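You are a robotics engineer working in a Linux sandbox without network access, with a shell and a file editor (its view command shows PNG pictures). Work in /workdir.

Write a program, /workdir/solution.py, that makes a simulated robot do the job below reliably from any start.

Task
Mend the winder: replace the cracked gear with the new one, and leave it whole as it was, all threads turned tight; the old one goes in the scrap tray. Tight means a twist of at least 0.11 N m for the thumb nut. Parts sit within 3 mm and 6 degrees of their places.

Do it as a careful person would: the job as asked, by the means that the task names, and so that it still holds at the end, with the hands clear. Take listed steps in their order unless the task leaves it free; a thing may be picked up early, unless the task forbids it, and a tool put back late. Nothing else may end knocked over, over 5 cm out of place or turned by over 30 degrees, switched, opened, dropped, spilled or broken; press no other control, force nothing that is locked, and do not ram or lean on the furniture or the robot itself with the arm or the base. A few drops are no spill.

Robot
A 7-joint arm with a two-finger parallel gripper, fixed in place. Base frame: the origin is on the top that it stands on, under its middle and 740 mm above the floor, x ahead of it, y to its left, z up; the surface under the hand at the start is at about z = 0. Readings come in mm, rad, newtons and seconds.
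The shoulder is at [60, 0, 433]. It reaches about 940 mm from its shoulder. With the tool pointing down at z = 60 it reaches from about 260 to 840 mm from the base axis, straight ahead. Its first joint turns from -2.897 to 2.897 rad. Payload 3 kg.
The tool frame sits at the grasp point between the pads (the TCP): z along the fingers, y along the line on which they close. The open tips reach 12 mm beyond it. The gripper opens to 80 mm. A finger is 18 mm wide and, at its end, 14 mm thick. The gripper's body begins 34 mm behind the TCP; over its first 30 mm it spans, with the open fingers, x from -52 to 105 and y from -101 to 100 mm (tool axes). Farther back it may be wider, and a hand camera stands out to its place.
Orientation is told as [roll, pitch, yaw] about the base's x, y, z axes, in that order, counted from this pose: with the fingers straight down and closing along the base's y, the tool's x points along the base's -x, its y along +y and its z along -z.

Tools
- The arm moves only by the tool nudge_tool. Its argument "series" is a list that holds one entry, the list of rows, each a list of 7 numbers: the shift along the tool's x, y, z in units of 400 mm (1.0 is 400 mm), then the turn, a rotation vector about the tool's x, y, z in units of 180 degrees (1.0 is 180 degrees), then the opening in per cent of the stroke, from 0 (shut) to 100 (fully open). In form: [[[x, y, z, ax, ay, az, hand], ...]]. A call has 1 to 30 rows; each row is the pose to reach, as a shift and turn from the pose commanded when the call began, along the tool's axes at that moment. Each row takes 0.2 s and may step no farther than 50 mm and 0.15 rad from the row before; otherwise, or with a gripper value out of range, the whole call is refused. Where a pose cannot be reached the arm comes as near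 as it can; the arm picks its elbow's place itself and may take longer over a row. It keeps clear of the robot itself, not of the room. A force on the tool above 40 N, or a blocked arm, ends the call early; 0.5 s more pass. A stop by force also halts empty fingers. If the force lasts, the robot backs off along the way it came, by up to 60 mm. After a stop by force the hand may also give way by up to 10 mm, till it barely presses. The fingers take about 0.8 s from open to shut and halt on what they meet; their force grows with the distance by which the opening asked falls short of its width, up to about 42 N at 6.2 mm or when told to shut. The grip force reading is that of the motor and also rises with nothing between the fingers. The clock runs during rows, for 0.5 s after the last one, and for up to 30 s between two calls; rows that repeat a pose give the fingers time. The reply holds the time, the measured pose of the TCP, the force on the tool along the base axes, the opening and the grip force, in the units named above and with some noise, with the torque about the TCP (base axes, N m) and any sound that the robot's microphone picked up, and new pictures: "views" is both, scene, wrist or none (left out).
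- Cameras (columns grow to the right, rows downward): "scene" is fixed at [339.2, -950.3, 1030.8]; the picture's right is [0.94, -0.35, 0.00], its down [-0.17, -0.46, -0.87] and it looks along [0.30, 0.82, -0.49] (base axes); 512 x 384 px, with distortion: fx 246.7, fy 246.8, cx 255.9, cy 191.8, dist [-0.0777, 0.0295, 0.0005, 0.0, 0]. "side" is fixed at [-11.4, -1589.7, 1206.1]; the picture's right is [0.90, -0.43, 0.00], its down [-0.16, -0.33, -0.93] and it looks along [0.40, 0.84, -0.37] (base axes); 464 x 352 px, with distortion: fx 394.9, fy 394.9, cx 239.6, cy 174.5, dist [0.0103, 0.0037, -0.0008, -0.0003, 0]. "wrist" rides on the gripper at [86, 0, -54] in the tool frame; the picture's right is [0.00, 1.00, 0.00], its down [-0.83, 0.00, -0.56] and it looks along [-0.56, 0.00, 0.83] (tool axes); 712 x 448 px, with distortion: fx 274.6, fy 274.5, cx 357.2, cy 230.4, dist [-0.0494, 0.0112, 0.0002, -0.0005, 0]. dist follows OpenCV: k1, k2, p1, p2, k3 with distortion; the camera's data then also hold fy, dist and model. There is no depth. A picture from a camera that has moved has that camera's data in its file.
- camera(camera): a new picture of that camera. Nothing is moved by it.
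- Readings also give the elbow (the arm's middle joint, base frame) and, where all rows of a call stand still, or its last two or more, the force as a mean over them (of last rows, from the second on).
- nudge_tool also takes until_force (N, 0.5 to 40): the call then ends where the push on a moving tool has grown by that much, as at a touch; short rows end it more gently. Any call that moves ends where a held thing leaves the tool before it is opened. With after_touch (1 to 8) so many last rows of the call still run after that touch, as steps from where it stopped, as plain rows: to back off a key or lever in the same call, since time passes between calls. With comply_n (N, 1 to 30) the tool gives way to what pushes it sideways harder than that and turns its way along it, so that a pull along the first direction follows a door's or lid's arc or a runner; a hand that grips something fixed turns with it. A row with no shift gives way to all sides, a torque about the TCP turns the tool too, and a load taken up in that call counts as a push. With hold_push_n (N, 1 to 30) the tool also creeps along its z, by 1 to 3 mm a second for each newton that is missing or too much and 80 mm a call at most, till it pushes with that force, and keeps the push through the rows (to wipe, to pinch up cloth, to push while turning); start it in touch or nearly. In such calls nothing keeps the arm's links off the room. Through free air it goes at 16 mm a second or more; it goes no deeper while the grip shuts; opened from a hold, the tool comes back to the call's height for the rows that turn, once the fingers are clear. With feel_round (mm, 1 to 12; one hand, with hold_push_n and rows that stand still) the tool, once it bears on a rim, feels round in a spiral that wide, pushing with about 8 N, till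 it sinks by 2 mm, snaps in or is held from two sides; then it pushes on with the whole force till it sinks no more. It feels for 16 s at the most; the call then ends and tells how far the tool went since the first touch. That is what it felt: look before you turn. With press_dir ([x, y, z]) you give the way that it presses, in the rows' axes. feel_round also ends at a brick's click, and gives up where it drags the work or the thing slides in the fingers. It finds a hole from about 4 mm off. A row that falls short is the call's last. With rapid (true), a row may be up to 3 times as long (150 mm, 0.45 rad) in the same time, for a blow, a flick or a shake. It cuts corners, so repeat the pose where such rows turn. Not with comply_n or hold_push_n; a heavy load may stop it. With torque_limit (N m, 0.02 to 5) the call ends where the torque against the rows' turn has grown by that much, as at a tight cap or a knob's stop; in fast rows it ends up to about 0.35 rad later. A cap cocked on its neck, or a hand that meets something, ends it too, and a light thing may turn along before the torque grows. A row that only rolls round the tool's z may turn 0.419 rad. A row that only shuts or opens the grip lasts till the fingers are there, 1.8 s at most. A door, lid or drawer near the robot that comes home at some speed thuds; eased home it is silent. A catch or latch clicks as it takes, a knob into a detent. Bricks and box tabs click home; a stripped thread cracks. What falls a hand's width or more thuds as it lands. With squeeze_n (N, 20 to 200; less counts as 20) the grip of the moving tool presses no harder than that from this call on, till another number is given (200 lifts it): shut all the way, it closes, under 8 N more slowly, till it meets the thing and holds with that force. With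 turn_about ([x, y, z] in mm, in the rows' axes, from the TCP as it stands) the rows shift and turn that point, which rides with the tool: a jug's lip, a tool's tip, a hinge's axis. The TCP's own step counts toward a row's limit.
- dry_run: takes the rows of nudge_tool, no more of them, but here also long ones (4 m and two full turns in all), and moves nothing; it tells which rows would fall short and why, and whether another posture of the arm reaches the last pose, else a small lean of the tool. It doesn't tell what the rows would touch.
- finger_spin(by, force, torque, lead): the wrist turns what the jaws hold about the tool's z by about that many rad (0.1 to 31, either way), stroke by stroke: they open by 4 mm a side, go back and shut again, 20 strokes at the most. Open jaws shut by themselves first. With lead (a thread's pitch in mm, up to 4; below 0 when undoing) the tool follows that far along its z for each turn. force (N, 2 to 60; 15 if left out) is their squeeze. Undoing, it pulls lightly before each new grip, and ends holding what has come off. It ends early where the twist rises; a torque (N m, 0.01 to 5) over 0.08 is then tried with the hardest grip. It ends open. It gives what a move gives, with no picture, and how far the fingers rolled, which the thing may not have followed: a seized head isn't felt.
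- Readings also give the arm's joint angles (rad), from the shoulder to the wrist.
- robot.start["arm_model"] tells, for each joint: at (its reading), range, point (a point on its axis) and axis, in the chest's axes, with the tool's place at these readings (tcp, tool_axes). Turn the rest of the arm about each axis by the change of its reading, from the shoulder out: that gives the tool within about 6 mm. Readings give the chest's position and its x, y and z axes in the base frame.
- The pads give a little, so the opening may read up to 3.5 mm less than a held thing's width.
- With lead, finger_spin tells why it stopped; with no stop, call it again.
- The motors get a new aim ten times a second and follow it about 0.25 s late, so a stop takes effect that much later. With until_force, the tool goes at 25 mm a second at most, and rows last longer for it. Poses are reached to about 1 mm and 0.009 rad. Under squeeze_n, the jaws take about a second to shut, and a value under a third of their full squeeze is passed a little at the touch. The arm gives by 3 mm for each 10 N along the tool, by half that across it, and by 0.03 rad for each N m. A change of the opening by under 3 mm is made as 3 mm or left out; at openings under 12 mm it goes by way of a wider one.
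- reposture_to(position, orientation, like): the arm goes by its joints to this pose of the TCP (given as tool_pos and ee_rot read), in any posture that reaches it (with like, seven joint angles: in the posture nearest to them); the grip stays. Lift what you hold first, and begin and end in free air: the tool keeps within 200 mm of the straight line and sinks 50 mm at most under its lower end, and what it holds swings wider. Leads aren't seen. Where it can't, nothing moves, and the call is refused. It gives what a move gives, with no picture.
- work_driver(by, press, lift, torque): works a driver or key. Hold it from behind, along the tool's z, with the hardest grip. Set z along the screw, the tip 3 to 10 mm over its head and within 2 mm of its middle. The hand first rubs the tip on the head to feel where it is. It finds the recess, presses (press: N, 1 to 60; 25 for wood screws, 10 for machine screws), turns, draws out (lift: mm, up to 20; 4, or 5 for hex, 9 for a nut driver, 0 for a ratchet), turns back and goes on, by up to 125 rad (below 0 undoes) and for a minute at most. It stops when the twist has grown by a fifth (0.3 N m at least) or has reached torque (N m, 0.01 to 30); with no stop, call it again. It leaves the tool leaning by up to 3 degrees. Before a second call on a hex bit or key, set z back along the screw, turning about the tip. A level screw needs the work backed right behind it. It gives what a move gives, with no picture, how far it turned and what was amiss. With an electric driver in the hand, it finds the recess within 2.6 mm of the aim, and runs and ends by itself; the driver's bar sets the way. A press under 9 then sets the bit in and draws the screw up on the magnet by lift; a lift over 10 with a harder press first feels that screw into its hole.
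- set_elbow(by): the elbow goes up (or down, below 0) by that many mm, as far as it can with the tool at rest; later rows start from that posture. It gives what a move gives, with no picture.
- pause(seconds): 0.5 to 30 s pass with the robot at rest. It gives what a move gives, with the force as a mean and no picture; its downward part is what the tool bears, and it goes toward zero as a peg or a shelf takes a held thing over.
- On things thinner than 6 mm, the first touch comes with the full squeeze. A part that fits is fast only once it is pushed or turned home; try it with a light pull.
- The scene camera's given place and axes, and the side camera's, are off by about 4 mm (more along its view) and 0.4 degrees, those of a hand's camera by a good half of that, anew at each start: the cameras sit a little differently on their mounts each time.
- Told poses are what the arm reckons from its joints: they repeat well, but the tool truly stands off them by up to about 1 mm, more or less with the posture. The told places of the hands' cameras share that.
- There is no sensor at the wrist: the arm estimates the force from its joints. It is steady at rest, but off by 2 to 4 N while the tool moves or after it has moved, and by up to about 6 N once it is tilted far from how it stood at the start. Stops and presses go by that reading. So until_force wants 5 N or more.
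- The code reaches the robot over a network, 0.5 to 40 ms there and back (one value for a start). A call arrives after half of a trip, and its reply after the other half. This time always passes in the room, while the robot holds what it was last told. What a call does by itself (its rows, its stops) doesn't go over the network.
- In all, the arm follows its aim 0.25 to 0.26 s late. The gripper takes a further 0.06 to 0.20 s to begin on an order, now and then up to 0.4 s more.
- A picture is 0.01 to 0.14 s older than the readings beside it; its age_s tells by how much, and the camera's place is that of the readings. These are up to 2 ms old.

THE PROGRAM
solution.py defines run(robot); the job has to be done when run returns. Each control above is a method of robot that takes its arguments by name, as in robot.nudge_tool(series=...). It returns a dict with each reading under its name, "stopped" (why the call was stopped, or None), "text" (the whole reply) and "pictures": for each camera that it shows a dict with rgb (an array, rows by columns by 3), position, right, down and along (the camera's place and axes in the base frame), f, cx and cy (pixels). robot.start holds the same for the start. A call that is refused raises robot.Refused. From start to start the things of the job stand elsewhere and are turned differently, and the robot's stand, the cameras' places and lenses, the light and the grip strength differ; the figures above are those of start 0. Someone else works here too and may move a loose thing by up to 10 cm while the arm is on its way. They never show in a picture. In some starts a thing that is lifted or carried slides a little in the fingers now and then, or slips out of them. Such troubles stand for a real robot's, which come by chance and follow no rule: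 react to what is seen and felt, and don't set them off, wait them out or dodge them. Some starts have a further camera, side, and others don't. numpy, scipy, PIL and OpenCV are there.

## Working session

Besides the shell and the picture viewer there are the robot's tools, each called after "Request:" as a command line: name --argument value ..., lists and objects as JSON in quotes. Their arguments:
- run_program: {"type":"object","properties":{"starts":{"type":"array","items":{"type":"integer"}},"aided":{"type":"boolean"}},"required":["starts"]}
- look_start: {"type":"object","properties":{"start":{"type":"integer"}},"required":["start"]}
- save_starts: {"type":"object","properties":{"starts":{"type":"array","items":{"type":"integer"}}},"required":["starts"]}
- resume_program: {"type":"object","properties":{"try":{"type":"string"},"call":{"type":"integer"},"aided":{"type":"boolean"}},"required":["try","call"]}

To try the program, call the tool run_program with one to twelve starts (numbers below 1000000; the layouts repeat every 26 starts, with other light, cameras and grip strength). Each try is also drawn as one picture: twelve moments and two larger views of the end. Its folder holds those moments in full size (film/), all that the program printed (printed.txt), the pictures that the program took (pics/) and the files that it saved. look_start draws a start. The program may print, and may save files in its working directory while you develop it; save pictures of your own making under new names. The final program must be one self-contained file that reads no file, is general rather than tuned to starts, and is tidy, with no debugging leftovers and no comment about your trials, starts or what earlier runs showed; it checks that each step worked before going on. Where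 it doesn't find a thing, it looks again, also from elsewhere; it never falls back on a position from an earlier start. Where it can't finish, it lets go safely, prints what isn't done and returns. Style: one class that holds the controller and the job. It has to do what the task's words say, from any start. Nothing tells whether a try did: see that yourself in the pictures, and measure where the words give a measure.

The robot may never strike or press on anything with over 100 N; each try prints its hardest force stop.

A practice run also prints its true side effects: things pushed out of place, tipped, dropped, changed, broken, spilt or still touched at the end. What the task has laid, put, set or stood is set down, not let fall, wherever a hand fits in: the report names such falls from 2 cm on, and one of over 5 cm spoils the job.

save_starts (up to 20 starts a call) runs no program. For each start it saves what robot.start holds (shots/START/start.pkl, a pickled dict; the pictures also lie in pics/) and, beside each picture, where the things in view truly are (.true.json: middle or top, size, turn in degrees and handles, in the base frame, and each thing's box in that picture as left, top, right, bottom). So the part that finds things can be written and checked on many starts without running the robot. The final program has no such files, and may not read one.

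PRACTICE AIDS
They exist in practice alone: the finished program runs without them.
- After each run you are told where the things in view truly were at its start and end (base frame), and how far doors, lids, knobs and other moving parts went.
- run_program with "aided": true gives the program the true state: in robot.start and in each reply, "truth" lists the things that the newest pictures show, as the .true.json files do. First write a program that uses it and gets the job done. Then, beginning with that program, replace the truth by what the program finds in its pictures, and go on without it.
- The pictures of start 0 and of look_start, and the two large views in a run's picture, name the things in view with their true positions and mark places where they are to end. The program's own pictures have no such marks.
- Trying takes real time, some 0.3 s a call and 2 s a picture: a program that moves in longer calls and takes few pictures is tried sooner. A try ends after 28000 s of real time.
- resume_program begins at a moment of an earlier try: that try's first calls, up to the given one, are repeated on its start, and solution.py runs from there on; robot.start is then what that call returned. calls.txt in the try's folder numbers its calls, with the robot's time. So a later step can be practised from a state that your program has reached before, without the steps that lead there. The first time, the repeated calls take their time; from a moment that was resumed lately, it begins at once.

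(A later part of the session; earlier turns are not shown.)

View /workdir/runs/083_start540/film.png

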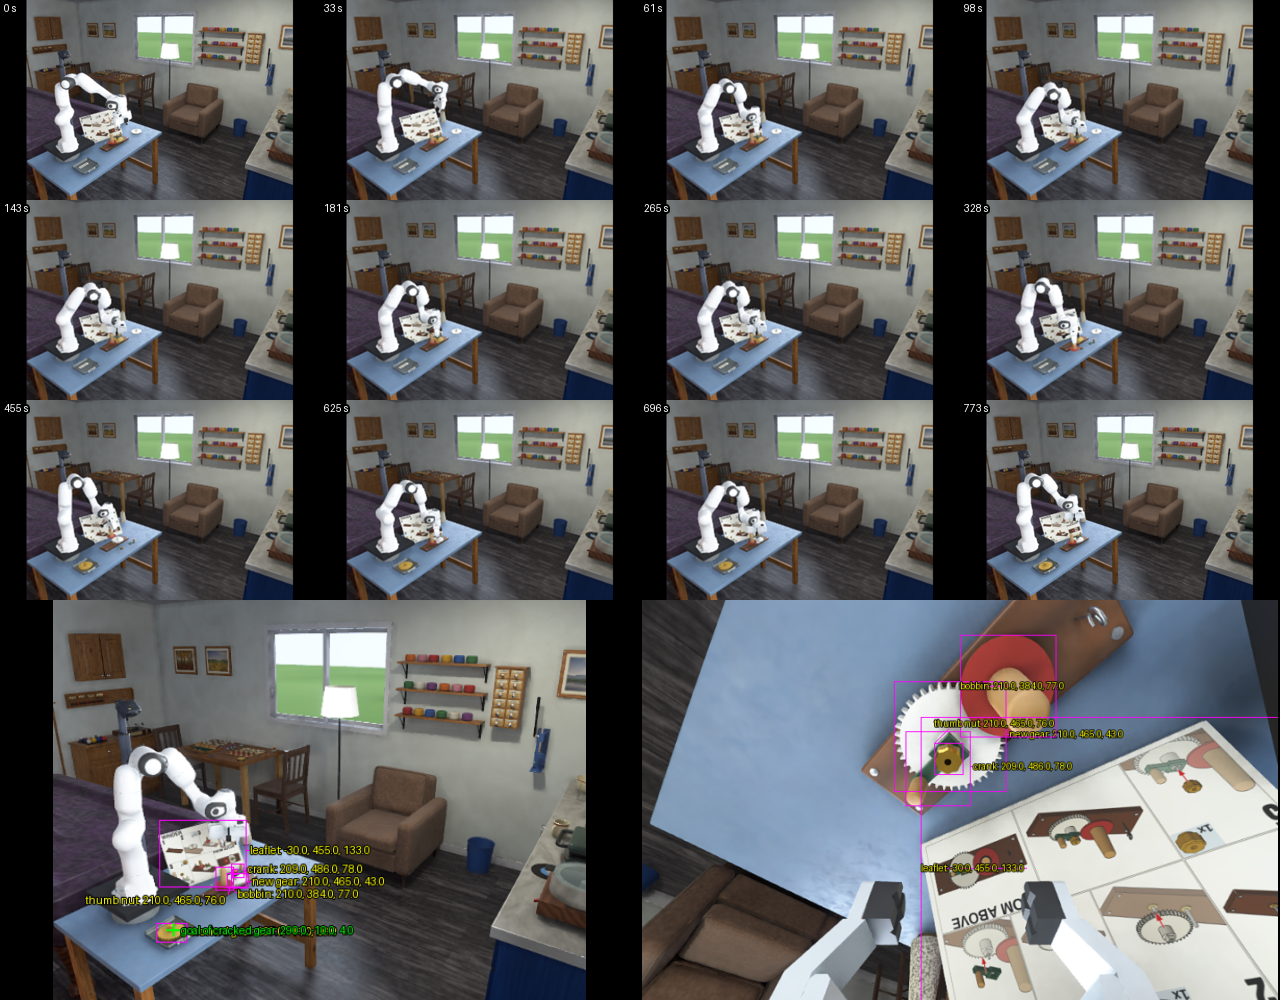

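Request:
run_program --starts '[544,545,702,703,704,705,706,707,710,711,712,713]'

```text
start 544: the program ran to its end; ended at 663 s after 387 calls; force stops 0; side effects: none; picture: runs/084_start544/film.png
truly, at the start (base frame, mm): new gear middle [776.0, 327.0, 22.0], turned 82.0 degrees; bobbin middle [491.0, 194.0, 77.0], turned 45.0 degrees; crank middle [563.0, 266.0, 78.0], turned 45.0 degrees; thumb nut middle [548.0, 251.0, 76.0], turned 45.0 degrees; cracked gear middle [548.0, 251.0, 43.0], turned 45.0 degrees; scrap tray top [269.0, -141.0, 4.0], turned 45.0 degrees; leaflet middle [299.0, 366.0, 133.0], turned 48.0 degrees
truly, at the end (base frame, mm): new gear middle [548.0, 251.0, 43.0], turned 135.0 degrees; bobbin middle [490.0, 194.0, 77.0], turned 45.0 degrees; crank middle [563.0, 267.0, 78.0], turned 45.0 degrees; thumb nut middle [548.0, 251.0, 76.0], turned 66.0 degrees; cracked gear middle [267.0, -141.0, 26.0], turned -22.0 degrees; scrap tray top [269.0, -141.0, 4.0], turned 45.0 degrees; leaflet middle [299.0, 366.0, 133.0], turned 48.0 degrees
The nut holds a twist of 0.45 N m.
The winder is mended.

start 545: the program ran to its end; ended at 769 s after 459 calls; force stops 0; side effects: none; picture: runs/084_start545/film.png
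truly, at the start (base frame, mm): new gear middle [333.0, 738.0, 22.0], turned -90.0 degrees; bobbin middle [210.0, 434.0, 77.0], turned 90.0 degrees; crank middle [210.0, 536.0, 78.0], turned 90.0 degrees; thumb nut middle [210.0, 515.0, 76.0], turned 90.0 degrees; cracked gear middle [210.0, 515.0, 43.0], turned 90.0 degrees; scrap tray top [290.0, 40.0, 4.0], turned 90.0 degrees; leaflet middle [-71.0, 430.0, 133.0], turned 93.0 degrees; weaving cone middle [-140.0, 810.0, 75.0], turned 90.0 degrees
truly, at the end (base frame, mm): new gear middle [210.0, 515.0, 43.0], turned -89.0 degrees; bobbin middle [210.0, 434.0, 77.0], turned 85.0 degrees; crank middle [209.0, 536.0, 78.0], turned 90.0 degrees; thumb nut middle [210.0, 515.0, 76.0], turned 157.0 degrees; cracked gear middle [289.0, 40.0, 26.0], turned 22.0 degrees; scrap tray top [290.0, 40.0, 4.0], turned 90.0 degrees; leaflet middle [-71.0, 430.0, 133.0], turned 93.0 degrees
Trouble: the crank does not sit right.
Trouble: the crank does not sit right.
Trouble: the crank does not sit right.
The nut holds a twist of 0.50 N m.
The winder is mended.

start 702: the program ran to its end; ended at 618 s after 371 calls; force stops 0; side effects: none; picture: runs/084_start702/film.png
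truly, at the start (base frame, mm): new gear middle [681.0, 446.0, 22.0], turned -62.0 degrees; bobbin middle [491.0, 194.0, 77.0], turned 45.0 degrees; crank middle [563.0, 266.0, 78.0], turned 45.0 degrees; thumb nut middle [548.0, 251.0, 76.0], turned 45.0 degrees; cracked gear middle [548.0, 251.0, 43.0], turned 45.0 degrees; scrap tray top [269.0, -141.0, 4.0], turned 45.0 degrees; scrap tray middle [269.0, -141.0, 11.0], turned 45.0 degrees
truly, at the end (base frame, mm): new gear middle [548.0, 251.0, 43.0], turned -44.0 degrees; bobbin middle [490.0, 194.0, 77.0], turned 44.0 degrees; crank middle [563.0, 267.0, 78.0], turned 46.0 degrees; thumb nut middle [548.0, 251.0, 76.0], turned 65.0 degrees; cracked gear middle [267.0, -141.0, 26.0], turned -22.0 degrees; scrap tray top [269.0, -141.0, 4.0], turned 45.0 degrees; leaflet middle [312.0, 340.0, 133.0], turned 34.0 degrees
The nut holds a twist of 0.34 N m.
The winder is mended.

start 703: the program ran to its end; ended at 702 s after 418 calls; force stops 0; side effects: none; picture: runs/084_start703/film.png
truly, at the start (base frame, mm): new gear middle [828.0, -272.0, 22.0], turned 103.0 degrees; bobbin middle [534.0, -160.0, 77.0], turned 0.0 degrees; crank middle [637.0, -160.0, 78.0], turned 0.0 degrees; thumb nut middle [615.0, -160.0, 76.0], turned 0.0 degrees; cracked gear middle [615.0, -160.0, 43.0], turned 0.0 degrees; scrap tray top [140.0, -240.0, 4.0], turned 0.0 degrees; scrap tray middle [140.0, -240.0, 11.0], turned 0.0 degrees
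truly, at the end (base frame, mm): new gear middle [615.0, -160.0, 43.0], turned 91.0 degrees; bobbin middle [534.0, -160.0, 77.0], turned 0.0 degrees; crank middle [637.0, -159.0, 78.0], turned 1.0 degrees; thumb nut middle [615.0, -160.0, 76.0], turned 66.0 degrees; cracked gear middle [139.0, -240.0, 26.0], turned -45.0 degrees; scrap tray top [140.0, -240.0, 4.0], turned 0.0 degrees; leaflet middle [409.0, 79.0, 133.0], turned -1.0 degrees
Trouble: the crank does not sit right.
The nut holds a twist of 0.40 N m.
The winder is mended.

start 704: the program ran to its end; ended at 679 s after 408 calls; force stops 0; side effects: none; picture: runs/084_start704/film.png
truly, at the start (base frame, mm): new gear middle [865.0, -208.0, 22.0], turned -8.0 degrees; bobbin middle [534.0, -260.0, 77.0], turned 0.0 degrees; crank middle [637.0, -260.0, 78.0], turned 0.0 degrees; thumb nut middle [615.0, -260.0, 76.0], turned 0.0 degrees; cracked gear middle [615.0, -260.0, 43.0], turned 0.0 degrees; scrap tray top [140.0, -340.0, 4.0], turned 0.0 degrees; scrap tray middle [140.0, -340.0, 11.0], turned 0.0 degrees
truly, at the end (base frame, mm): new gear middle [615.0, -259.0, 43.0], turned 0.0 degrees; bobbin middle [534.0, -260.0, 77.0], turned 0.0 degrees; crank middle [636.0, -259.0, 78.0], turned 0.0 degrees; thumb nut middle [615.0, -260.0, 76.0], turned 67.0 degrees; cracked gear middle [141.0, -339.0, 26.0], turned -44.0 degrees; scrap tray top [140.0, -340.0, 4.0], turned 0.0 degrees; leaflet middle [396.0, 43.0, 133.0], turned -1.0 degrees
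Trouble: the crank does not sit right.
Trouble: the crank does not sit right.
The nut holds a twist of 0.37 N m.
The winder is mended.

start 705: the program ran to its end; ended at 651 s after 382 calls; force stops 0; side effects: none; picture: runs/084_start705/film.png
truly, at the start (base frame, mm): new gear middle [686.0, 351.0, 22.0], turned -174.0 degrees; bobbin middle [420.0, 194.0, 77.0], turned 45.0 degrees; crank middle [493.0, 266.0, 78.0], turned 45.0 degrees; thumb nut middle [477.0, 251.0, 76.0], turned 45.0 degrees; cracked gear middle [477.0, 251.0, 43.0], turned 45.0 degrees; scrap tray top [198.0, -141.0, 4.0], turned 45.0 degrees; leaflet middle [291.0, 399.0, 133.0], turned 41.0 degrees
truly, at the end (base frame, mm): new gear middle [477.0, 251.0, 43.0], turned -135.0 degrees; bobbin middle [420.0, 194.0, 77.0], turned 46.0 degrees; crank middle [492.0, 266.0, 78.0], turned 45.0 degrees; thumb nut middle [477.0, 251.0, 76.0], turned 112.0 degrees; cracked gear middle [212.0, -142.0, 26.0], turned -23.0 degrees; scrap tray top [198.0, -141.0, 4.0], turned 45.0 degrees; leaflet middle [291.0, 399.0, 133.0], turned 41.0 degrees
The nut holds a twist of 0.35 N m.
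The winder is mended.

start 706: the program ran to its end; ended at 642 s after 382 calls; force stops 0; side effects: none; picture: runs/084_start706/film.png
truly, at the start (base frame, mm): new gear middle [654.0, 581.0, 22.0], turned 20.0 degrees; bobbin middle [491.0, 264.0, 77.0], turned 45.0 degrees; crank middle [563.0, 337.0, 78.0], turned 45.0 degrees; thumb nut middle [548.0, 322.0, 76.0], turned 45.0 degrees; cracked gear middle [548.0, 322.0, 43.0], turned 45.0 degrees; scrap tray top [269.0, -71.0, 4.0], turned 45.0 degrees; leaflet middle [264.0, 455.0, 133.0], turned 7.0 degrees
truly, at the end (base frame, mm): new gear middle [548.0, 321.0, 43.0], turned 135.0 degrees; bobbin middle [491.0, 264.0, 77.0], turned 43.0 degrees; crank middle [563.0, 337.0, 78.0], turned 45.0 degrees; thumb nut middle [548.0, 322.0, 76.0], turned 110.0 degrees; cracked gear middle [268.0, -69.0, 26.0], turned 0.0 degrees; scrap tray top [269.0, -71.0, 4.0], turned 45.0 degrees; leaflet middle [264.0, 455.0, 133.0], turned 7.0 degrees
The nut holds a twist of 0.34 N m.
The winder is mended.

start 707: the program ran to its end; ended at 729 s after 437 calls; force stops 0; side effects: none; picture: runs/084_start707/film.png
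truly, at the start (base frame, mm): new gear middle [856.0, -275.0, 22.0], turned 139.0 degrees; bobbin middle [534.0, -160.0, 77.0], turned 0.0 degrees; crank middle [637.0, -160.0, 78.0], turned 0.0 degrees; thumb nut middle [615.0, -160.0, 76.0], turned 0.0 degrees; cracked gear middle [615.0, -160.0, 43.0], turned 0.0 degrees; scrap tray top [140.0, -240.0, 4.0], turned 0.0 degrees; leaflet middle [420.0, 44.0, 133.0], turned 0.0 degrees
truly, at the end (base frame, mm): new gear middle [615.0, -160.0, 43.0], turned -179.0 degrees; bobbin middle [534.0, -160.0, 77.0], turned -4.0 degrees; crank middle [636.0, -159.0, 78.0], turned 1.0 degrees; thumb nut middle [615.0, -160.0, 76.0], turned 66.0 degrees; cracked gear middle [139.0, -242.0, 26.0], turned -45.0 degrees; scrap tray top [140.0, -240.0, 4.0], turned 0.0 degrees; leaflet middle [420.0, 44.0, 133.0], turned 0.0 degrees
Trouble: the bobbin slipped out of the fingers.
The nut holds a twist of 0.37 N m.
The winder is mended.

start 710: the program ran to its end; ended at 655 s after 378 calls; force stops 0; side effects: none; picture: runs/084_start710/film.png
truly, at the start (base frame, mm): new gear middle [170.0, -174.0, 22.0], turned 160.0 degrees; bobbin middle [358.0, 160.0, 77.0], turned -135.0 degrees; crank middle [285.0, 87.0, 78.0], turned -135.0 degrees; thumb nut middle [300.0, 103.0, 76.0], turned -135.0 degrees; cracked gear middle [300.0, 103.0, 43.0], turned -135.0 degrees; scrap tray top [580.0, 495.0, 4.0], turned -135.0 degrees
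truly, at the end (base frame, mm): new gear middle [301.0, 102.0, 43.0], turned -135.0 degrees; bobbin middle [357.0, 160.0, 77.0], turned -136.0 degrees; crank middle [286.0, 87.0, 78.0], turned -135.0 degrees; thumb nut middle [300.0, 103.0, 76.0], turned -68.0 degrees; cracked gear middle [581.0, 495.0, 26.0], turned -112.0 degrees; scrap tray top [580.0, 495.0, 4.0], turned -135.0 degrees; leaflet middle [651.0, 109.0, 133.0], turned -135.0 degrees
The nut holds a twist of 0.31 N m.
The winder is mended.

start 711: the program ran to its end; ended at 925 s after 549 calls; force stops 0; side effects: none; picture: runs/084_start711/film.png
truly, at the start (base frame, mm): new gear middle [745.0, 391.0, 22.0], turned 45.0 degrees; bobbin middle [420.0, 123.0, 77.0], turned 45.0 degrees; crank middle [493.0, 196.0, 78.0], turned 45.0 degrees; thumb nut middle [477.0, 180.0, 76.0], turned 45.0 degrees; cracked gear middle [477.0, 180.0, 43.0], turned 45.0 degrees; scrap tray top [198.0, -212.0, 4.0], turned 45.0 degrees; leaflet middle [258.0, 334.0, 133.0], turned 60.0 degrees
truly, at the end (base frame, mm): new gear middle [477.0, 180.0, 43.0], turned 45.0 degrees; bobbin middle [420.0, 123.0, 77.0], turned -87.0 degrees; crank middle [492.0, 196.0, 78.0], turned 45.0 degrees; thumb nut middle [477.0, 180.0, 76.0], turned 113.0 degrees; cracked gear middle [197.0, -212.0, 26.0], turned -45.0 degrees; scrap tray top [198.0, -212.0, 4.0], turned 45.0 degrees; leaflet middle [258.0, 334.0, 133.0], turned 60.0 degrees
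Trouble: the nut slipped out of the fingers.
The nut holds a twist of 0.39 N m.
The winder is mended.

start 712: the program ran to its end; ended at 637 s after 366 calls; force stops 0; side effects: none; picture: runs/084_start712/film.png
truly, at the start (base frame, mm): new gear middle [776.0, -344.0, 22.0], turned -44.0 degrees; bobbin middle [434.0, -260.0, 77.0], turned 0.0 degrees; crank middle [537.0, -260.0, 78.0], turned 0.0 degrees; thumb nut middle [515.0, -260.0, 76.0], turned 0.0 degrees; cracked gear middle [515.0, -260.0, 43.0], turned 0.0 degrees; scrap tray top [40.0, -340.0, 4.0], turned 0.0 degrees; leaflet middle [501.0, -9.0, 133.0], turned 1.0 degrees; scrap tray middle [40.0, -340.0, 11.0], turned 0.0 degrees
truly, at the end (base frame, mm): new gear middle [515.0, -260.0, 43.0], turned -90.0 degrees; bobbin middle [434.0, -260.0, 77.0], turned -3.0 degrees; crank middle [537.0, -260.0, 78.0], turned 0.0 degrees; thumb nut middle [515.0, -260.0, 76.0], turned 66.0 degrees; cracked gear middle [40.0, -341.0, 26.0], turned -67.0 degrees; scrap tray top [40.0, -340.0, 4.0], turned 0.0 degrees; leaflet middle [501.0, -9.0, 133.0], turned 1.0 degrees
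The nut holds a twist of 0.23 N m.
The winder is mended.

start 713: the program ran to its end; ended at 718 s after 424 calls; force stops 0; side effects: none; picture: runs/084_start713/film.png
truly, at the start (base frame, mm): new gear middle [236.0, -133.0, 22.0], turned -56.0 degrees; bobbin middle [358.0, 160.0, 77.0], turned -135.0 degrees; crank middle [285.0, 87.0, 78.0], turned -135.0 degrees; cracked gear middle [301.0, 103.0, 43.0], turned -135.0 degrees; scrap tray top [580.0, 495.0, 4.0], turned -135.0 degrees; leaflet middle [659.0, 73.0, 133.0], turned -123.0 degrees
truly, at the end (base frame, mm): new gear middle [300.0, 102.0, 43.0], turned -46.0 degrees; bobbin middle [358.0, 159.0, 77.0], turned -134.0 degrees; crank middle [285.0, 87.0, 78.0], turned -137.0 degrees; thumb nut middle [301.0, 103.0, 76.0], turned -69.0 degrees; cracked gear middle [579.0, 497.0, 26.0], turned -112.0 degrees; scrap tray top [580.0, 495.0, 4.0], turned -135.0 degrees; leaflet middle [659.0, 73.0, 133.0], turned -123.0 degrees
Trouble: the crank lies differently.
The nut holds a twist of 0.29 N m.
Trouble: the arm did not get through.
The winder is mended.
```

Request:
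run_program --starts '[708,709,814,817,1001,1013,2024,3333,40404,123456,777777,999999]'

```text
start 708: the program ran to its end; ended at 857 s after 536 calls; force stops 1, the hardest at 40 N; side effects: none; picture: runs/085_start708/film.png
truly, at the start (base frame, mm): new gear middle [809.0, -286.0, 22.0], turned -114.0 degrees; bobbin middle [484.0, -210.0, 77.0], turned 0.0 degrees; crank middle [587.0, -210.0, 78.0], turned 0.0 degrees; thumb nut middle [565.0, -210.0, 76.0], turned 0.0 degrees; cracked gear middle [565.0, -210.0, 43.0], turned 0.0 degrees; scrap tray top [90.0, -290.0, 4.0], turned 0.0 degrees; scrap tray middle [90.0, -290.0, 11.0], turned 0.0 degrees
truly, at the end (base frame, mm): new gear middle [565.0, -210.0, 43.0], turned 88.0 degrees; bobbin middle [484.0, -209.0, 77.0], turned 79.0 degrees; crank middle [586.0, -210.0, 78.0], turned -2.0 degrees; thumb nut middle [565.0, -210.0, 76.0], turned 65.0 degrees; cracked gear middle [90.0, -288.0, 26.0], turned -67.0 degrees; scrap tray top [90.0, -290.0, 4.0], turned 0.0 degrees; leaflet middle [423.0, 42.0, 133.0], turned -2.0 degrees
Trouble: the bobbin slipped out of the fingers.
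Trouble: the arm did not get through.
Trouble: the crank does not go onto its axle.
Trouble: the crank does not sit right.
The nut holds a twist of 0.43 N m.
The winder is mended.

start 709: the program ran to its end; ended at 663 s after 378 calls; force stops 0; side effects: none; picture: runs/085_start709/film.png
truly, at the start (base frame, mm): new gear middle [828.0, -373.0, 22.0], turned 154.0 degrees; bobbin middle [534.0, -260.0, 77.0], turned 0.0 degrees; crank middle [637.0, -260.0, 78.0], turned 0.0 degrees; thumb nut middle [615.0, -260.0, 76.0], turned 0.0 degrees; cracked gear middle [615.0, -260.0, 43.0], turned 0.0 degrees; scrap tray top [140.0, -340.0, 4.0], turned 0.0 degrees; leaflet middle [424.0, -38.0, 133.0], turned -5.0 degrees
truly, at the end (base frame, mm): new gear middle [615.0, -260.0, 43.0], turned 1.0 degrees; bobbin middle [534.0, -260.0, 77.0], turned 2.0 degrees; crank middle [637.0, -259.0, 78.0], turned 0.0 degrees; thumb nut middle [615.0, -260.0, 76.0], turned 64.0 degrees; cracked gear middle [139.0, -339.0, 26.0], turned -45.0 degrees; scrap tray top [140.0, -340.0, 4.0], turned 0.0 degrees; leaflet middle [424.0, -38.0, 133.0], turned -5.0 degrees
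The nut holds a twist of 0.31 N m.
The winder is mended.

start 814: the program ran to its end; ended at 654 s after 380 calls; force stops 0; side effects: none; picture: runs/085_start814/film.png
truly, at the start (base frame, mm): new gear middle [170.0, -174.0, 22.0], turned 160.0 degrees; bobbin middle [358.0, 160.0, 77.0], turned -135.0 degrees; crank middle [285.0, 87.0, 78.0], turned -135.0 degrees; thumb nut middle [300.0, 103.0, 76.0], turned -135.0 degrees; cracked gear middle [300.0, 103.0, 43.0], turned -135.0 degrees; scrap tray top [580.0, 495.0, 4.0], turned -135.0 degrees
truly, at the end (base frame, mm): new gear middle [301.0, 103.0, 43.0], turned -135.0 degrees; bobbin middle [358.0, 160.0, 77.0], turned -137.0 degrees; crank middle [286.0, 87.0, 78.0], turned -136.0 degrees; thumb nut middle [300.0, 103.0, 76.0], turned -69.0 degrees; cracked gear middle [580.0, 494.0, 26.0], turned -112.0 degrees; scrap tray top [580.0, 495.0, 4.0], turned -135.0 degrees; leaflet middle [651.0, 109.0, 133.0], turned -135.0 degrees
The nut holds a twist of 0.35 N m.
The winder is mended.

start 817: the program ran to its end; ended at 748 s after 421 calls; force stops 0; side effects: none; picture: runs/085_start817/film.png
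truly, at the start (base frame, mm): new gear middle [236.0, -133.0, 22.0], turned -56.0 degrees; bobbin middle [358.0, 160.0, 77.0], turned -135.0 degrees; crank middle [285.0, 87.0, 78.0], turned -135.0 degrees; thumb nut middle [300.0, 103.0, 76.0], turned -135.0 degrees; cracked gear middle [300.0, 103.0, 43.0], turned -135.0 degrees; scrap tray top [580.0, 495.0, 4.0], turned -135.0 degrees
truly, at the end (base frame, mm): new gear middle [300.0, 102.0, 43.0], turned -44.0 degrees; bobbin middle [357.0, 160.0, 77.0], turned -133.0 degrees; crank middle [286.0, 87.0, 78.0], turned -135.0 degrees; thumb nut middle [300.0, 103.0, 76.0], turned -24.0 degrees; cracked gear middle [579.0, 495.0, 26.0], turned -113.0 degrees; scrap tray top [580.0, 495.0, 4.0], turned -135.0 degrees; leaflet middle [659.0, 73.0, 133.0], turned -123.0 degrees
The nut holds a twist of 0.46 N m.
Trouble: the arm did not get through.
The winder is mended.

start 1001: the program ran to its end; ended at 662 s after 383 calls; force stops 0; side effects: none; picture: runs/085_start1001/film.png
truly, at the start (base frame, mm): new gear middle [773.0, 285.0, 22.0], turned -46.0 degrees; bobbin middle [455.0, 158.0, 77.0], turned 45.0 degrees; crank middle [528.0, 231.0, 78.0], turned 45.0 degrees; thumb nut middle [513.0, 216.0, 76.0], turned 45.0 degrees; cracked gear middle [513.0, 216.0, 43.0], turned 45.0 degrees; scrap tray top [233.0, -177.0, 4.0], turned 45.0 degrees; leaflet middle [332.0, 364.0, 133.0], turned 36.0 degrees
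truly, at the end (base frame, mm): new gear middle [513.0, 216.0, 43.0], turned -45.0 degrees; bobbin middle [456.0, 158.0, 77.0], turned 44.0 degrees; crank middle [528.0, 231.0, 78.0], turned 44.0 degrees; thumb nut middle [513.0, 216.0, 76.0], turned 112.0 degrees; cracked gear middle [234.0, -178.0, 26.0], turned -22.0 degrees; scrap tray top [233.0, -177.0, 4.0], turned 45.0 degrees; leaflet middle [332.0, 364.0, 133.0], turned 36.0 degrees
The nut holds a twist of 0.32 N m.
The winder is mended.

start 1013: the program ran to its end; ended at 744 s after 461 calls; force stops 1, the hardest at 40 N; side effects: none; picture: runs/085_start1013/film.png
truly, at the start (base frame, mm): new gear middle [333.0, 738.0, 22.0], turned -90.0 degrees; bobbin middle [210.0, 434.0, 77.0], turned 90.0 degrees; crank middle [210.0, 536.0, 78.0], turned 90.0 degrees; thumb nut middle [210.0, 515.0, 76.0], turned 90.0 degrees; cracked gear middle [210.0, 515.0, 43.0], turned 90.0 degrees; scrap tray top [290.0, 40.0, 4.0], turned 90.0 degrees; leaflet middle [-71.0, 430.0, 133.0], turned 93.0 degrees; weaving cone middle [-140.0, 810.0, 75.0], turned 90.0 degrees
truly, at the end (base frame, mm): new gear middle [210.0, 515.0, 43.0], turned -89.0 degrees; bobbin middle [210.0, 434.0, 77.0], turned 84.0 degrees; crank middle [209.0, 536.0, 78.0], turned 91.0 degrees; thumb nut middle [210.0, 515.0, 76.0], turned 156.0 degrees; cracked gear middle [291.0, 40.0, 26.0], turned 23.0 degrees; scrap tray top [290.0, 40.0, 4.0], turned 90.0 degrees; leaflet middle [-71.0, 430.0, 133.0], turned 93.0 degrees
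The nut holds a twist of 0.54 N m.
The winder is mended.

start 2024: the program ran to its end; ended at 655 s after 396 calls; force stops 0; side effects: none; picture: runs/085_start2024/film.png
truly, at the start (base frame, mm): new gear middle [738.0, -199.0, 22.0], turned 140.0 degrees; bobbin middle [434.0, -260.0, 77.0], turned 0.0 degrees; crank middle [537.0, -260.0, 78.0], turned 0.0 degrees; thumb nut middle [515.0, -260.0, 76.0], turned 0.0 degrees; cracked gear middle [515.0, -260.0, 43.0], turned 0.0 degrees; scrap tray top [40.0, -340.0, 4.0], turned 0.0 degrees; scrap tray middle [40.0, -340.0, 11.0], turned 0.0 degrees
truly, at the end (base frame, mm): new gear middle [515.0, -260.0, 43.0], turned 90.0 degrees; bobbin middle [434.0, -260.0, 77.0], turned -3.0 degrees; crank middle [537.0, -259.0, 78.0], turned 0.0 degrees; thumb nut middle [515.0, -260.0, 76.0], turned 66.0 degrees; cracked gear middle [39.0, -341.0, 26.0], turned -59.0 degrees; scrap tray top [40.0, -340.0, 4.0], turned 0.0 degrees; leaflet middle [414.0, 64.0, 133.0], turned -2.0 degrees
The nut holds a twist of 0.44 N m.
The winder is mended.

start 3333: the program ran to its end; ended at 627 s after 363 calls; force stops 0; side effects: none; picture: runs/085_start3333/film.png
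truly, at the start (base frame, mm): new gear middle [856.0, -275.0, 22.0], turned 139.0 degrees; bobbin middle [534.0, -160.0, 77.0], turned 0.0 degrees; crank middle [637.0, -160.0, 78.0], turned 0.0 degrees; thumb nut middle [615.0, -160.0, 76.0], turned 0.0 degrees; cracked gear middle [615.0, -160.0, 43.0], turned 0.0 degrees; scrap tray top [140.0, -240.0, 4.0], turned 0.0 degrees; leaflet middle [420.0, 44.0, 133.0], turned 0.0 degrees; scrap tray middle [140.0, -240.0, 11.0], turned 0.0 degrees
truly, at the end (base frame, mm): new gear middle [615.0, -160.0, 43.0], turned 180.0 degrees; bobbin middle [534.0, -160.0, 77.0], turned -1.0 degrees; crank middle [637.0, -159.0, 78.0], turned 0.0 degrees; thumb nut middle [615.0, -160.0, 76.0], turned 66.0 degrees; cracked gear middle [140.0, -238.0, 26.0], turned -45.0 degrees; scrap tray top [140.0, -240.0, 4.0], turned 0.0 degrees; leaflet middle [420.0, 44.0, 133.0], turned 0.0 degrees
The nut holds a twist of 0.24 N m.
The winder is mended.

start 40404: the program ran to its end; ended at 646 s after 392 calls; force stops 0; side effects: none; picture: runs/085_start40404/film.png
truly, at the start (base frame, mm): new gear middle [681.0, 446.0, 22.0], turned -62.0 degrees; bobbin middle [491.0, 194.0, 77.0], turned 45.0 degrees; crank middle [563.0, 266.0, 78.0], turned 45.0 degrees; thumb nut middle [548.0, 251.0, 76.0], turned 45.0 degrees; cracked gear middle [548.0, 251.0, 43.0], turned 45.0 degrees; scrap tray top [269.0, -141.0, 4.0], turned 45.0 degrees; scrap tray middle [269.0, -141.0, 11.0], turned 45.0 degrees
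truly, at the end (base frame, mm): new gear middle [548.0, 251.0, 43.0], turned -45.0 degrees; bobbin middle [491.0, 194.0, 77.0], turned 43.0 degrees; crank middle [563.0, 267.0, 78.0], turned 45.0 degrees; thumb nut middle [548.0, 251.0, 76.0], turned 155.0 degrees; cracked gear middle [268.0, -141.0, 26.0], turned -23.0 degrees; scrap tray top [269.0, -141.0, 4.0], turned 45.0 degrees; leaflet middle [312.0, 340.0, 133.0], turned 34.0 degrees
The nut holds a twist of 0.49 N m.
The winder is mended.

start 123456: the program ran to its end; ended at 724 s after 410 calls; force stops 0; side effects: none; picture: runs/085_start123456/film.png
truly, at the start (base frame, mm): new gear middle [170.0, -174.0, 22.0], turned 160.0 degrees; bobbin middle [358.0, 160.0, 77.0], turned -135.0 degrees; crank middle [285.0, 87.0, 78.0], turned -135.0 degrees; cracked gear middle [300.0, 103.0, 43.0], turned -135.0 degrees; scrap tray top [580.0, 495.0, 4.0], turned -135.0 degrees; leaflet middle [651.0, 109.0, 133.0], turned -135.0 degrees
truly, at the end (base frame, mm): new gear middle [300.0, 103.0, 43.0], turned -134.0 degrees; bobbin middle [358.0, 160.0, 77.0], turned -135.0 degrees; crank middle [285.0, 88.0, 78.0], turned -134.0 degrees; thumb nut middle [300.0, 103.0, 76.0], turned -68.0 degrees; cracked gear middle [579.0, 494.0, 26.0], turned -112.0 degrees; scrap tray top [580.0, 495.0, 4.0], turned -135.0 degrees; leaflet middle [655.0, 99.0, 133.0], turned -133.0 degrees
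Trouble: the arm did not get through.
The nut holds a twist of 0.28 N m.
The winder is mended.

start 777777: the program ran to its end; ended at 766 s after 450 calls; force stops 0; side effects: none; picture: runs/085_start777777/film.png
truly, at the start (base frame, mm): new gear middle [773.0, 285.0, 22.0], turned -46.0 degrees; bobbin middle [455.0, 158.0, 77.0], turned 45.0 degrees; crank middle [528.0, 231.0, 78.0], turned 45.0 degrees; thumb nut middle [513.0, 216.0, 76.0], turned 45.0 degrees; cracked gear middle [513.0, 216.0, 43.0], turned 45.0 degrees; scrap tray top [233.0, -177.0, 4.0], turned 45.0 degrees; scrap tray middle [233.0, -177.0, 11.0], turned 45.0 degrees
truly, at the end (base frame, mm): new gear middle [513.0, 216.0, 43.0], turned 136.0 degrees; bobbin middle [455.0, 158.0, 77.0], turned 62.0 degrees; crank middle [527.0, 232.0, 78.0], turned 46.0 degrees; thumb nut middle [513.0, 216.0, 76.0], turned 111.0 degrees; cracked gear middle [233.0, -176.0, 26.0], turned -22.0 degrees; scrap tray top [233.0, -177.0, 4.0], turned 45.0 degrees; leaflet middle [332.0, 364.0, 133.0], turned 36.0 degrees
Trouble: the crank slipped out of the fingers.
The nut holds a twist of 0.52 N m.
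The winder is mended.

start 999999: the program ran to its end; ended at 986 s after 628 calls; force stops 0; side effects: yw bobbin on the floor; picture: runs/085_start999999/film.png
truly, at the start (base frame, mm): new gear middle [773.0, 285.0, 22.0], turned -46.0 degrees; bobbin middle [455.0, 158.0, 77.0], turned 45.0 degrees; crank middle [528.0, 231.0, 78.0], turned 45.0 degrees; thumb nut middle [513.0, 216.0, 76.0], turned 45.0 degrees; cracked gear middle [513.0, 216.0, 43.0], turned 45.0 degrees; scrap tray top [233.0, -177.0, 4.0], turned 45.0 degrees; leaflet middle [332.0, 364.0, 133.0], turned 36.0 degrees
truly, at the end (base frame, mm): new gear middle [773.0, 285.0, 22.0], turned -46.0 degrees; bobbin middle [1026.0, -37.0, -708.0], turned -109.0 degrees; crank middle [483.0, 4.0, 23.0], turned 22.0 degrees; thumb nut middle [546.0, 68.0, 9.0], turned 46.0 degrees; cracked gear middle [512.0, 216.0, 43.0], turned 45.0 degrees; scrap tray top [233.0, -177.0, 4.0], turned 45.0 degrees
Trouble: the bobbin slipped out of the fingers.
Trouble: the bobbin was not found.
Trouble: the bobbin was not found.
Trouble: the bobbin was not found.
Trouble: the bobbin was not found.
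Trouble: the bobbin was not found.
Trouble: the bobbin was not found.
Trouble: the bobbin was not found.
Trouble: the bobbin was not found.
Trouble: the bobbin was not found.
Not done: take the bobbin off, scrap the old gear, fit the new gear, fit the bobbin, fit the crank, screw the nut on, check the tray, check the winder.
```

```bash
cd /workdir && md5sum solution.py && wc -l solution.py && ls runs | tail -15 && ls runs/085_start999999 && cat runs/085_start999999/printed.txt | tail -30
```

```text
2629dd3edf38815a49df981d9031d3cc  solution.py
1764 solution.py
084_start711
084_start712
084_start713
085_start1001
085_start1013
085_start123456
085_start2024
085_start3333
085_start40404
085_start708
085_start709
085_start777777
085_start814
085_start817
085_start999999
calls.txt
film
film.png
pics
printed.txt
solution.py
Trouble: the bobbin slipped out of the fingers.
Trouble: the bobbin was not found.
Trouble: the bobbin was not found.
Trouble: the bobbin was not found.
Trouble: the bobbin was not found.
Trouble: the bobbin was not found.
Trouble: the bobbin was not found.
Trouble: the bobbin was not found.
Trouble: the bobbin was not found.
Trouble: the bobbin was not found.
Not done: take the bobbin off, scrap the old gear, fit the new gear, fit the bobbin, fit the crank, screw the nut on, check the tray, check the winder.
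```

View /workdir/runs/085_start999999/film.png

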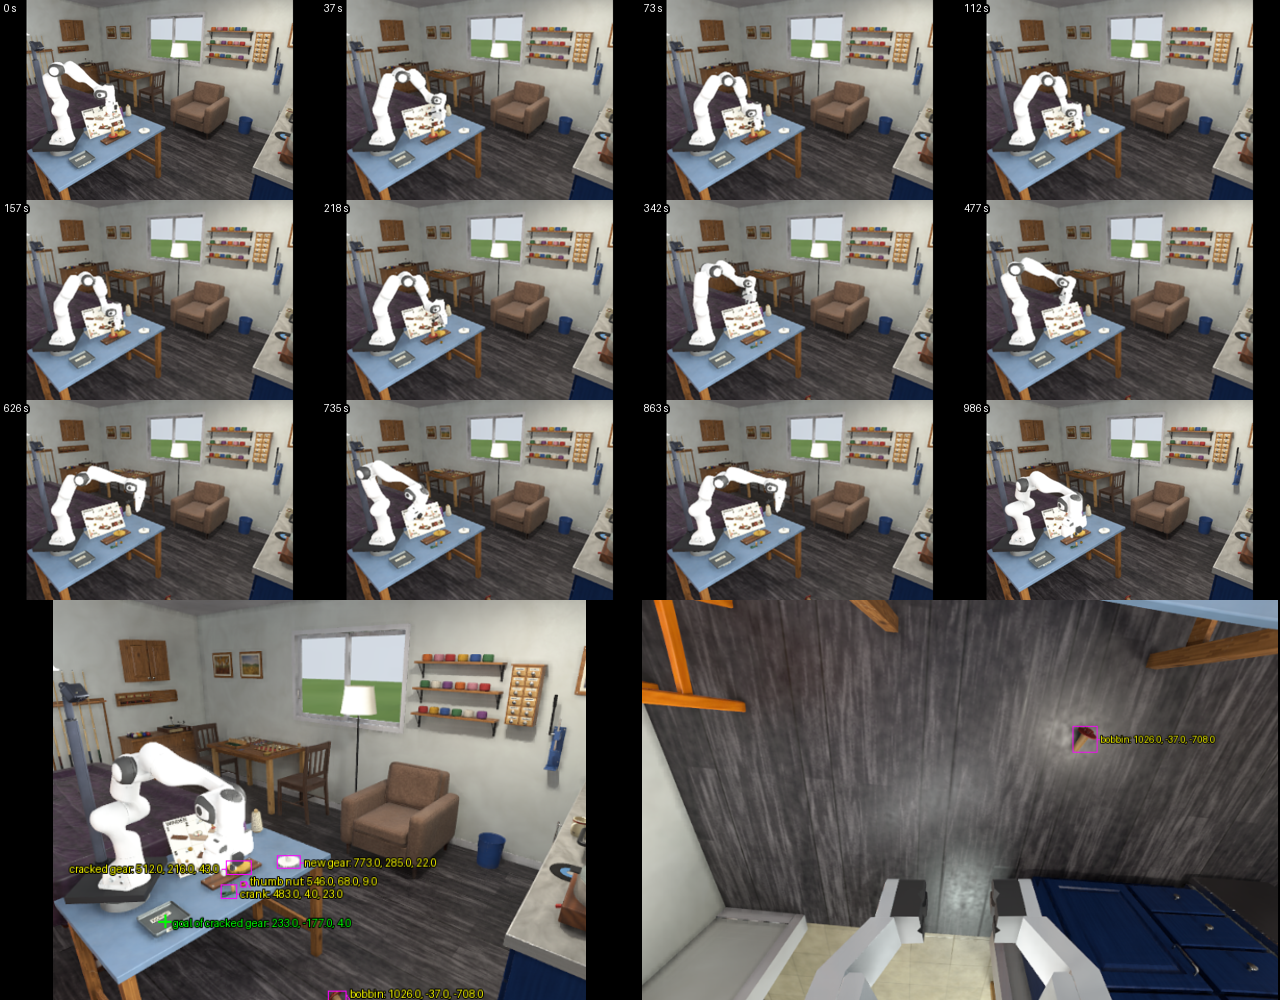

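```bash
cd /workdir && wc -l runs/085_start999999/calls.txt && sed -n 1,140p runs/085_start999999/calls.txt | cut -c1-220; ls runs/085_start999999/pics | head -80; ls runs/085_start999999/film
```

```text
628 runs/085_start999999/calls.txt
1 1.1 s nudge_tool
2 2.4 s nudge_tool
3 4.2 s nudge_tool
4 4.9 s nudge_tool
5 5.7 s nudge_tool
6 7.5 s nudge_tool
7 8.3 s nudge_tool
8 9.0 s nudge_tool
9 11.8 s nudge_tool
10 12.6 s nudge_tool
11 13.4 s nudge_tool
12 17.6 s nudge_tool
13 20.1 s nudge_tool
14 20.8 s nudge_tool
15 21.5 s nudge_tool
16 25.1 s nudge_tool
17 27.2 s nudge_tool
18 29.9 s nudge_tool
19 30.6 s nudge_tool
20 31.4 s nudge_tool
21 37.1 s nudge_tool
22 38.0 s nudge_tool
23 38.7 s nudge_tool
24 40.9 s nudge_tool
25 41.6 s nudge_tool
26 42.4 s nudge_tool
27 44.4 s nudge_tool
28 45.1 s nudge_tool
29 45.8 s nudge_tool
30 47.8 s nudge_tool
31 48.5 s nudge_tool
32 49.3 s nudge_tool
33 50.9 s nudge_tool
34 54.1 s nudge_tool
35 54.8 s nudge_tool
36 55.5 s nudge_tool
37 57.7 s nudge_tool
38 58.5 s nudge_tool
39 60.6 s nudge_tool
40 61.8 s nudge_tool
41 65.1 s nudge_tool
42 66.5 s nudge_tool
43 69.4 s nudge_tool
44 70.7 s nudge_tool
45 73.4 s nudge_tool
46 75.0 s nudge_tool
47 77.9 s nudge_tool
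48 79.2 s nudge_tool
49 81.9 s nudge_tool
50 83.4 s nudge_tool
51 86.5 s nudge_tool
52 88.0 s nudge_tool
53 91.1 s nudge_tool
54 92.4 s nudge_tool
55 95.3 s nudge_tool
56 96.7 s nudge_tool
57 99.3 s nudge_tool
58 100.8 s nudge_tool
59 103.5 s nudge_tool
60 104.8 s nudge_tool
61 108.2 s nudge_tool
62 109.5 s nudge_tool
63 112.4 s nudge_tool
64 113.7 s nudge_tool
65 116.5 s nudge_tool
66 117.8 s nudge_tool
67 118.8 s nudge_tool
68 119.5 s nudge_tool
69 122.4 s nudge_tool
70 123.8 s nudge_tool
71 124.7 s nudge_tool
72 125.4 s nudge_tool
73 128.1 s nudge_tool
74 129.5 s nudge_tool
75 130.4 s nudge_tool
76 131.1 s nudge_tool
77 134.0 s nudge_tool
78 135.4 s nudge_tool
79 136.3 s nudge_tool
80 137.0 s nudge_tool
81 139.9 s nudge_tool
82 141.3 s nudge_tool
83 142.2 s nudge_tool
84 142.9 s nudge_tool
85 145.9 s nudge_tool
86 147.2 s nudge_tool
87 148.1 s nudge_tool
88 148.8 s nudge_tool
89 151.6 s nudge_tool
90 152.9 s nudge_tool
91 153.8 s nudge_tool
92 154.6 s nudge_tool
93 157.3 s nudge_tool
94 158.7 s nudge_tool
95 159.6 s nudge_tool
96 160.3 s nudge_tool
97 163.0 s nudge_tool
98 164.4 s nudge_tool
99 165.3 s nudge_tool
100 166.0 s nudge_tool
101 168.9 s nudge_tool
102 170.3 s nudge_tool
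103 171.2 s nudge_tool
104 171.9 s nudge_tool
105 174.9 s nudge_tool
106 176.2 s nudge_tool
107 177.1 s nudge_tool
108 177.8 s nudge_tool
109 180.6 s nudge_tool
110 181.9 s nudge_tool
111 182.8 s nudge_tool
112 183.8 s nudge_tool
113 184.5 s nudge_tool
114 185.7 s nudge_tool
115 185.9 s dry_run
116 188.7 s nudge_tool
117 192.1 s nudge_tool
118 192.8 s nudge_tool
119 194.9 s nudge_tool
120 197.2 s nudge_tool
121 198.8 s nudge_tool
122 200.1 s nudge_tool
123 200.8 s nudge_tool
124 201.5 s dry_run
125 202.5 s nudge_tool
126 205.4 s nudge_tool
127 206.1 s nudge_tool
128 206.9 s nudge_tool
129 210.5 s nudge_tool
130 211.2 s nudge_tool
131 212.1 s nudge_tool
132 213.5 s nudge_tool
133 214.2 s nudge_tool
134 215.6 s nudge_tool
135 217.9 s nudge_tool
136 218.2 s dry_run
137 222.8 s nudge_tool
138 223.7 s nudge_tool
139 224.4 s nudge_tool
140 225.1 s nudge_tool
000_scene.json
000_scene.png
000_side.json
000_side.png
000_wrist.json
000_wrist.png
005_wrist.json
005_wrist.png
009_wrist.json
009_wrist.png
013_wrist.json
013_wrist.png
018_wrist.json
018_wrist.png
025_wrist.json
025_wrist.png
029_wrist.json
029_wrist.png
032_wrist.json
032_wrist.png
036_wrist.json
036_wrist.png
040_wrist.json
040_wrist.png
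045_wrist.json
045_wrist.png
047_wrist.json
047_wrist.png
139_wrist.json
139_wrist.png
145_wrist.json
145_wrist.png
151_wrist.json
151_wrist.png
157_wrist.json
157_wrist.png
159_wrist.json
159_wrist.png
162_wrist.json
162_wrist.png
170_wrist.json
170_wrist.png
176_wrist.json
176_wrist.png
181_wrist.json
181_wrist.png
184_wrist.json
184_wrist.png
186_wrist.json
186_wrist.png
187_wrist.json
187_wrist.png
199_wrist.json
199_wrist.png
202_wrist.json
202_wrist.png
205_wrist.json
205_wrist.png
209_wrist.json
209_wrist.png
212_wrist.json
212_wrist.png
215_wrist.json
215_wrist.png
219_wrist.json
219_wrist.png
222_wrist.json
222_wrist.png
225_wrist.json
225_wrist.png
229_wrist.json
229_wrist.png
233_wrist.json
233_wrist.png
236_wrist.json
236_wrist.png
241_wrist.json
241_wrist.png
244_wrist.json
244_wrist.png
00_0s.png
01_37s.png
02_73s.png
03_112s.png
04_157s.png
05_218s.png
06_342s.png
07_477s.png
08_626s.png
09_735s.png
10_863s.png
11_986s.png
```

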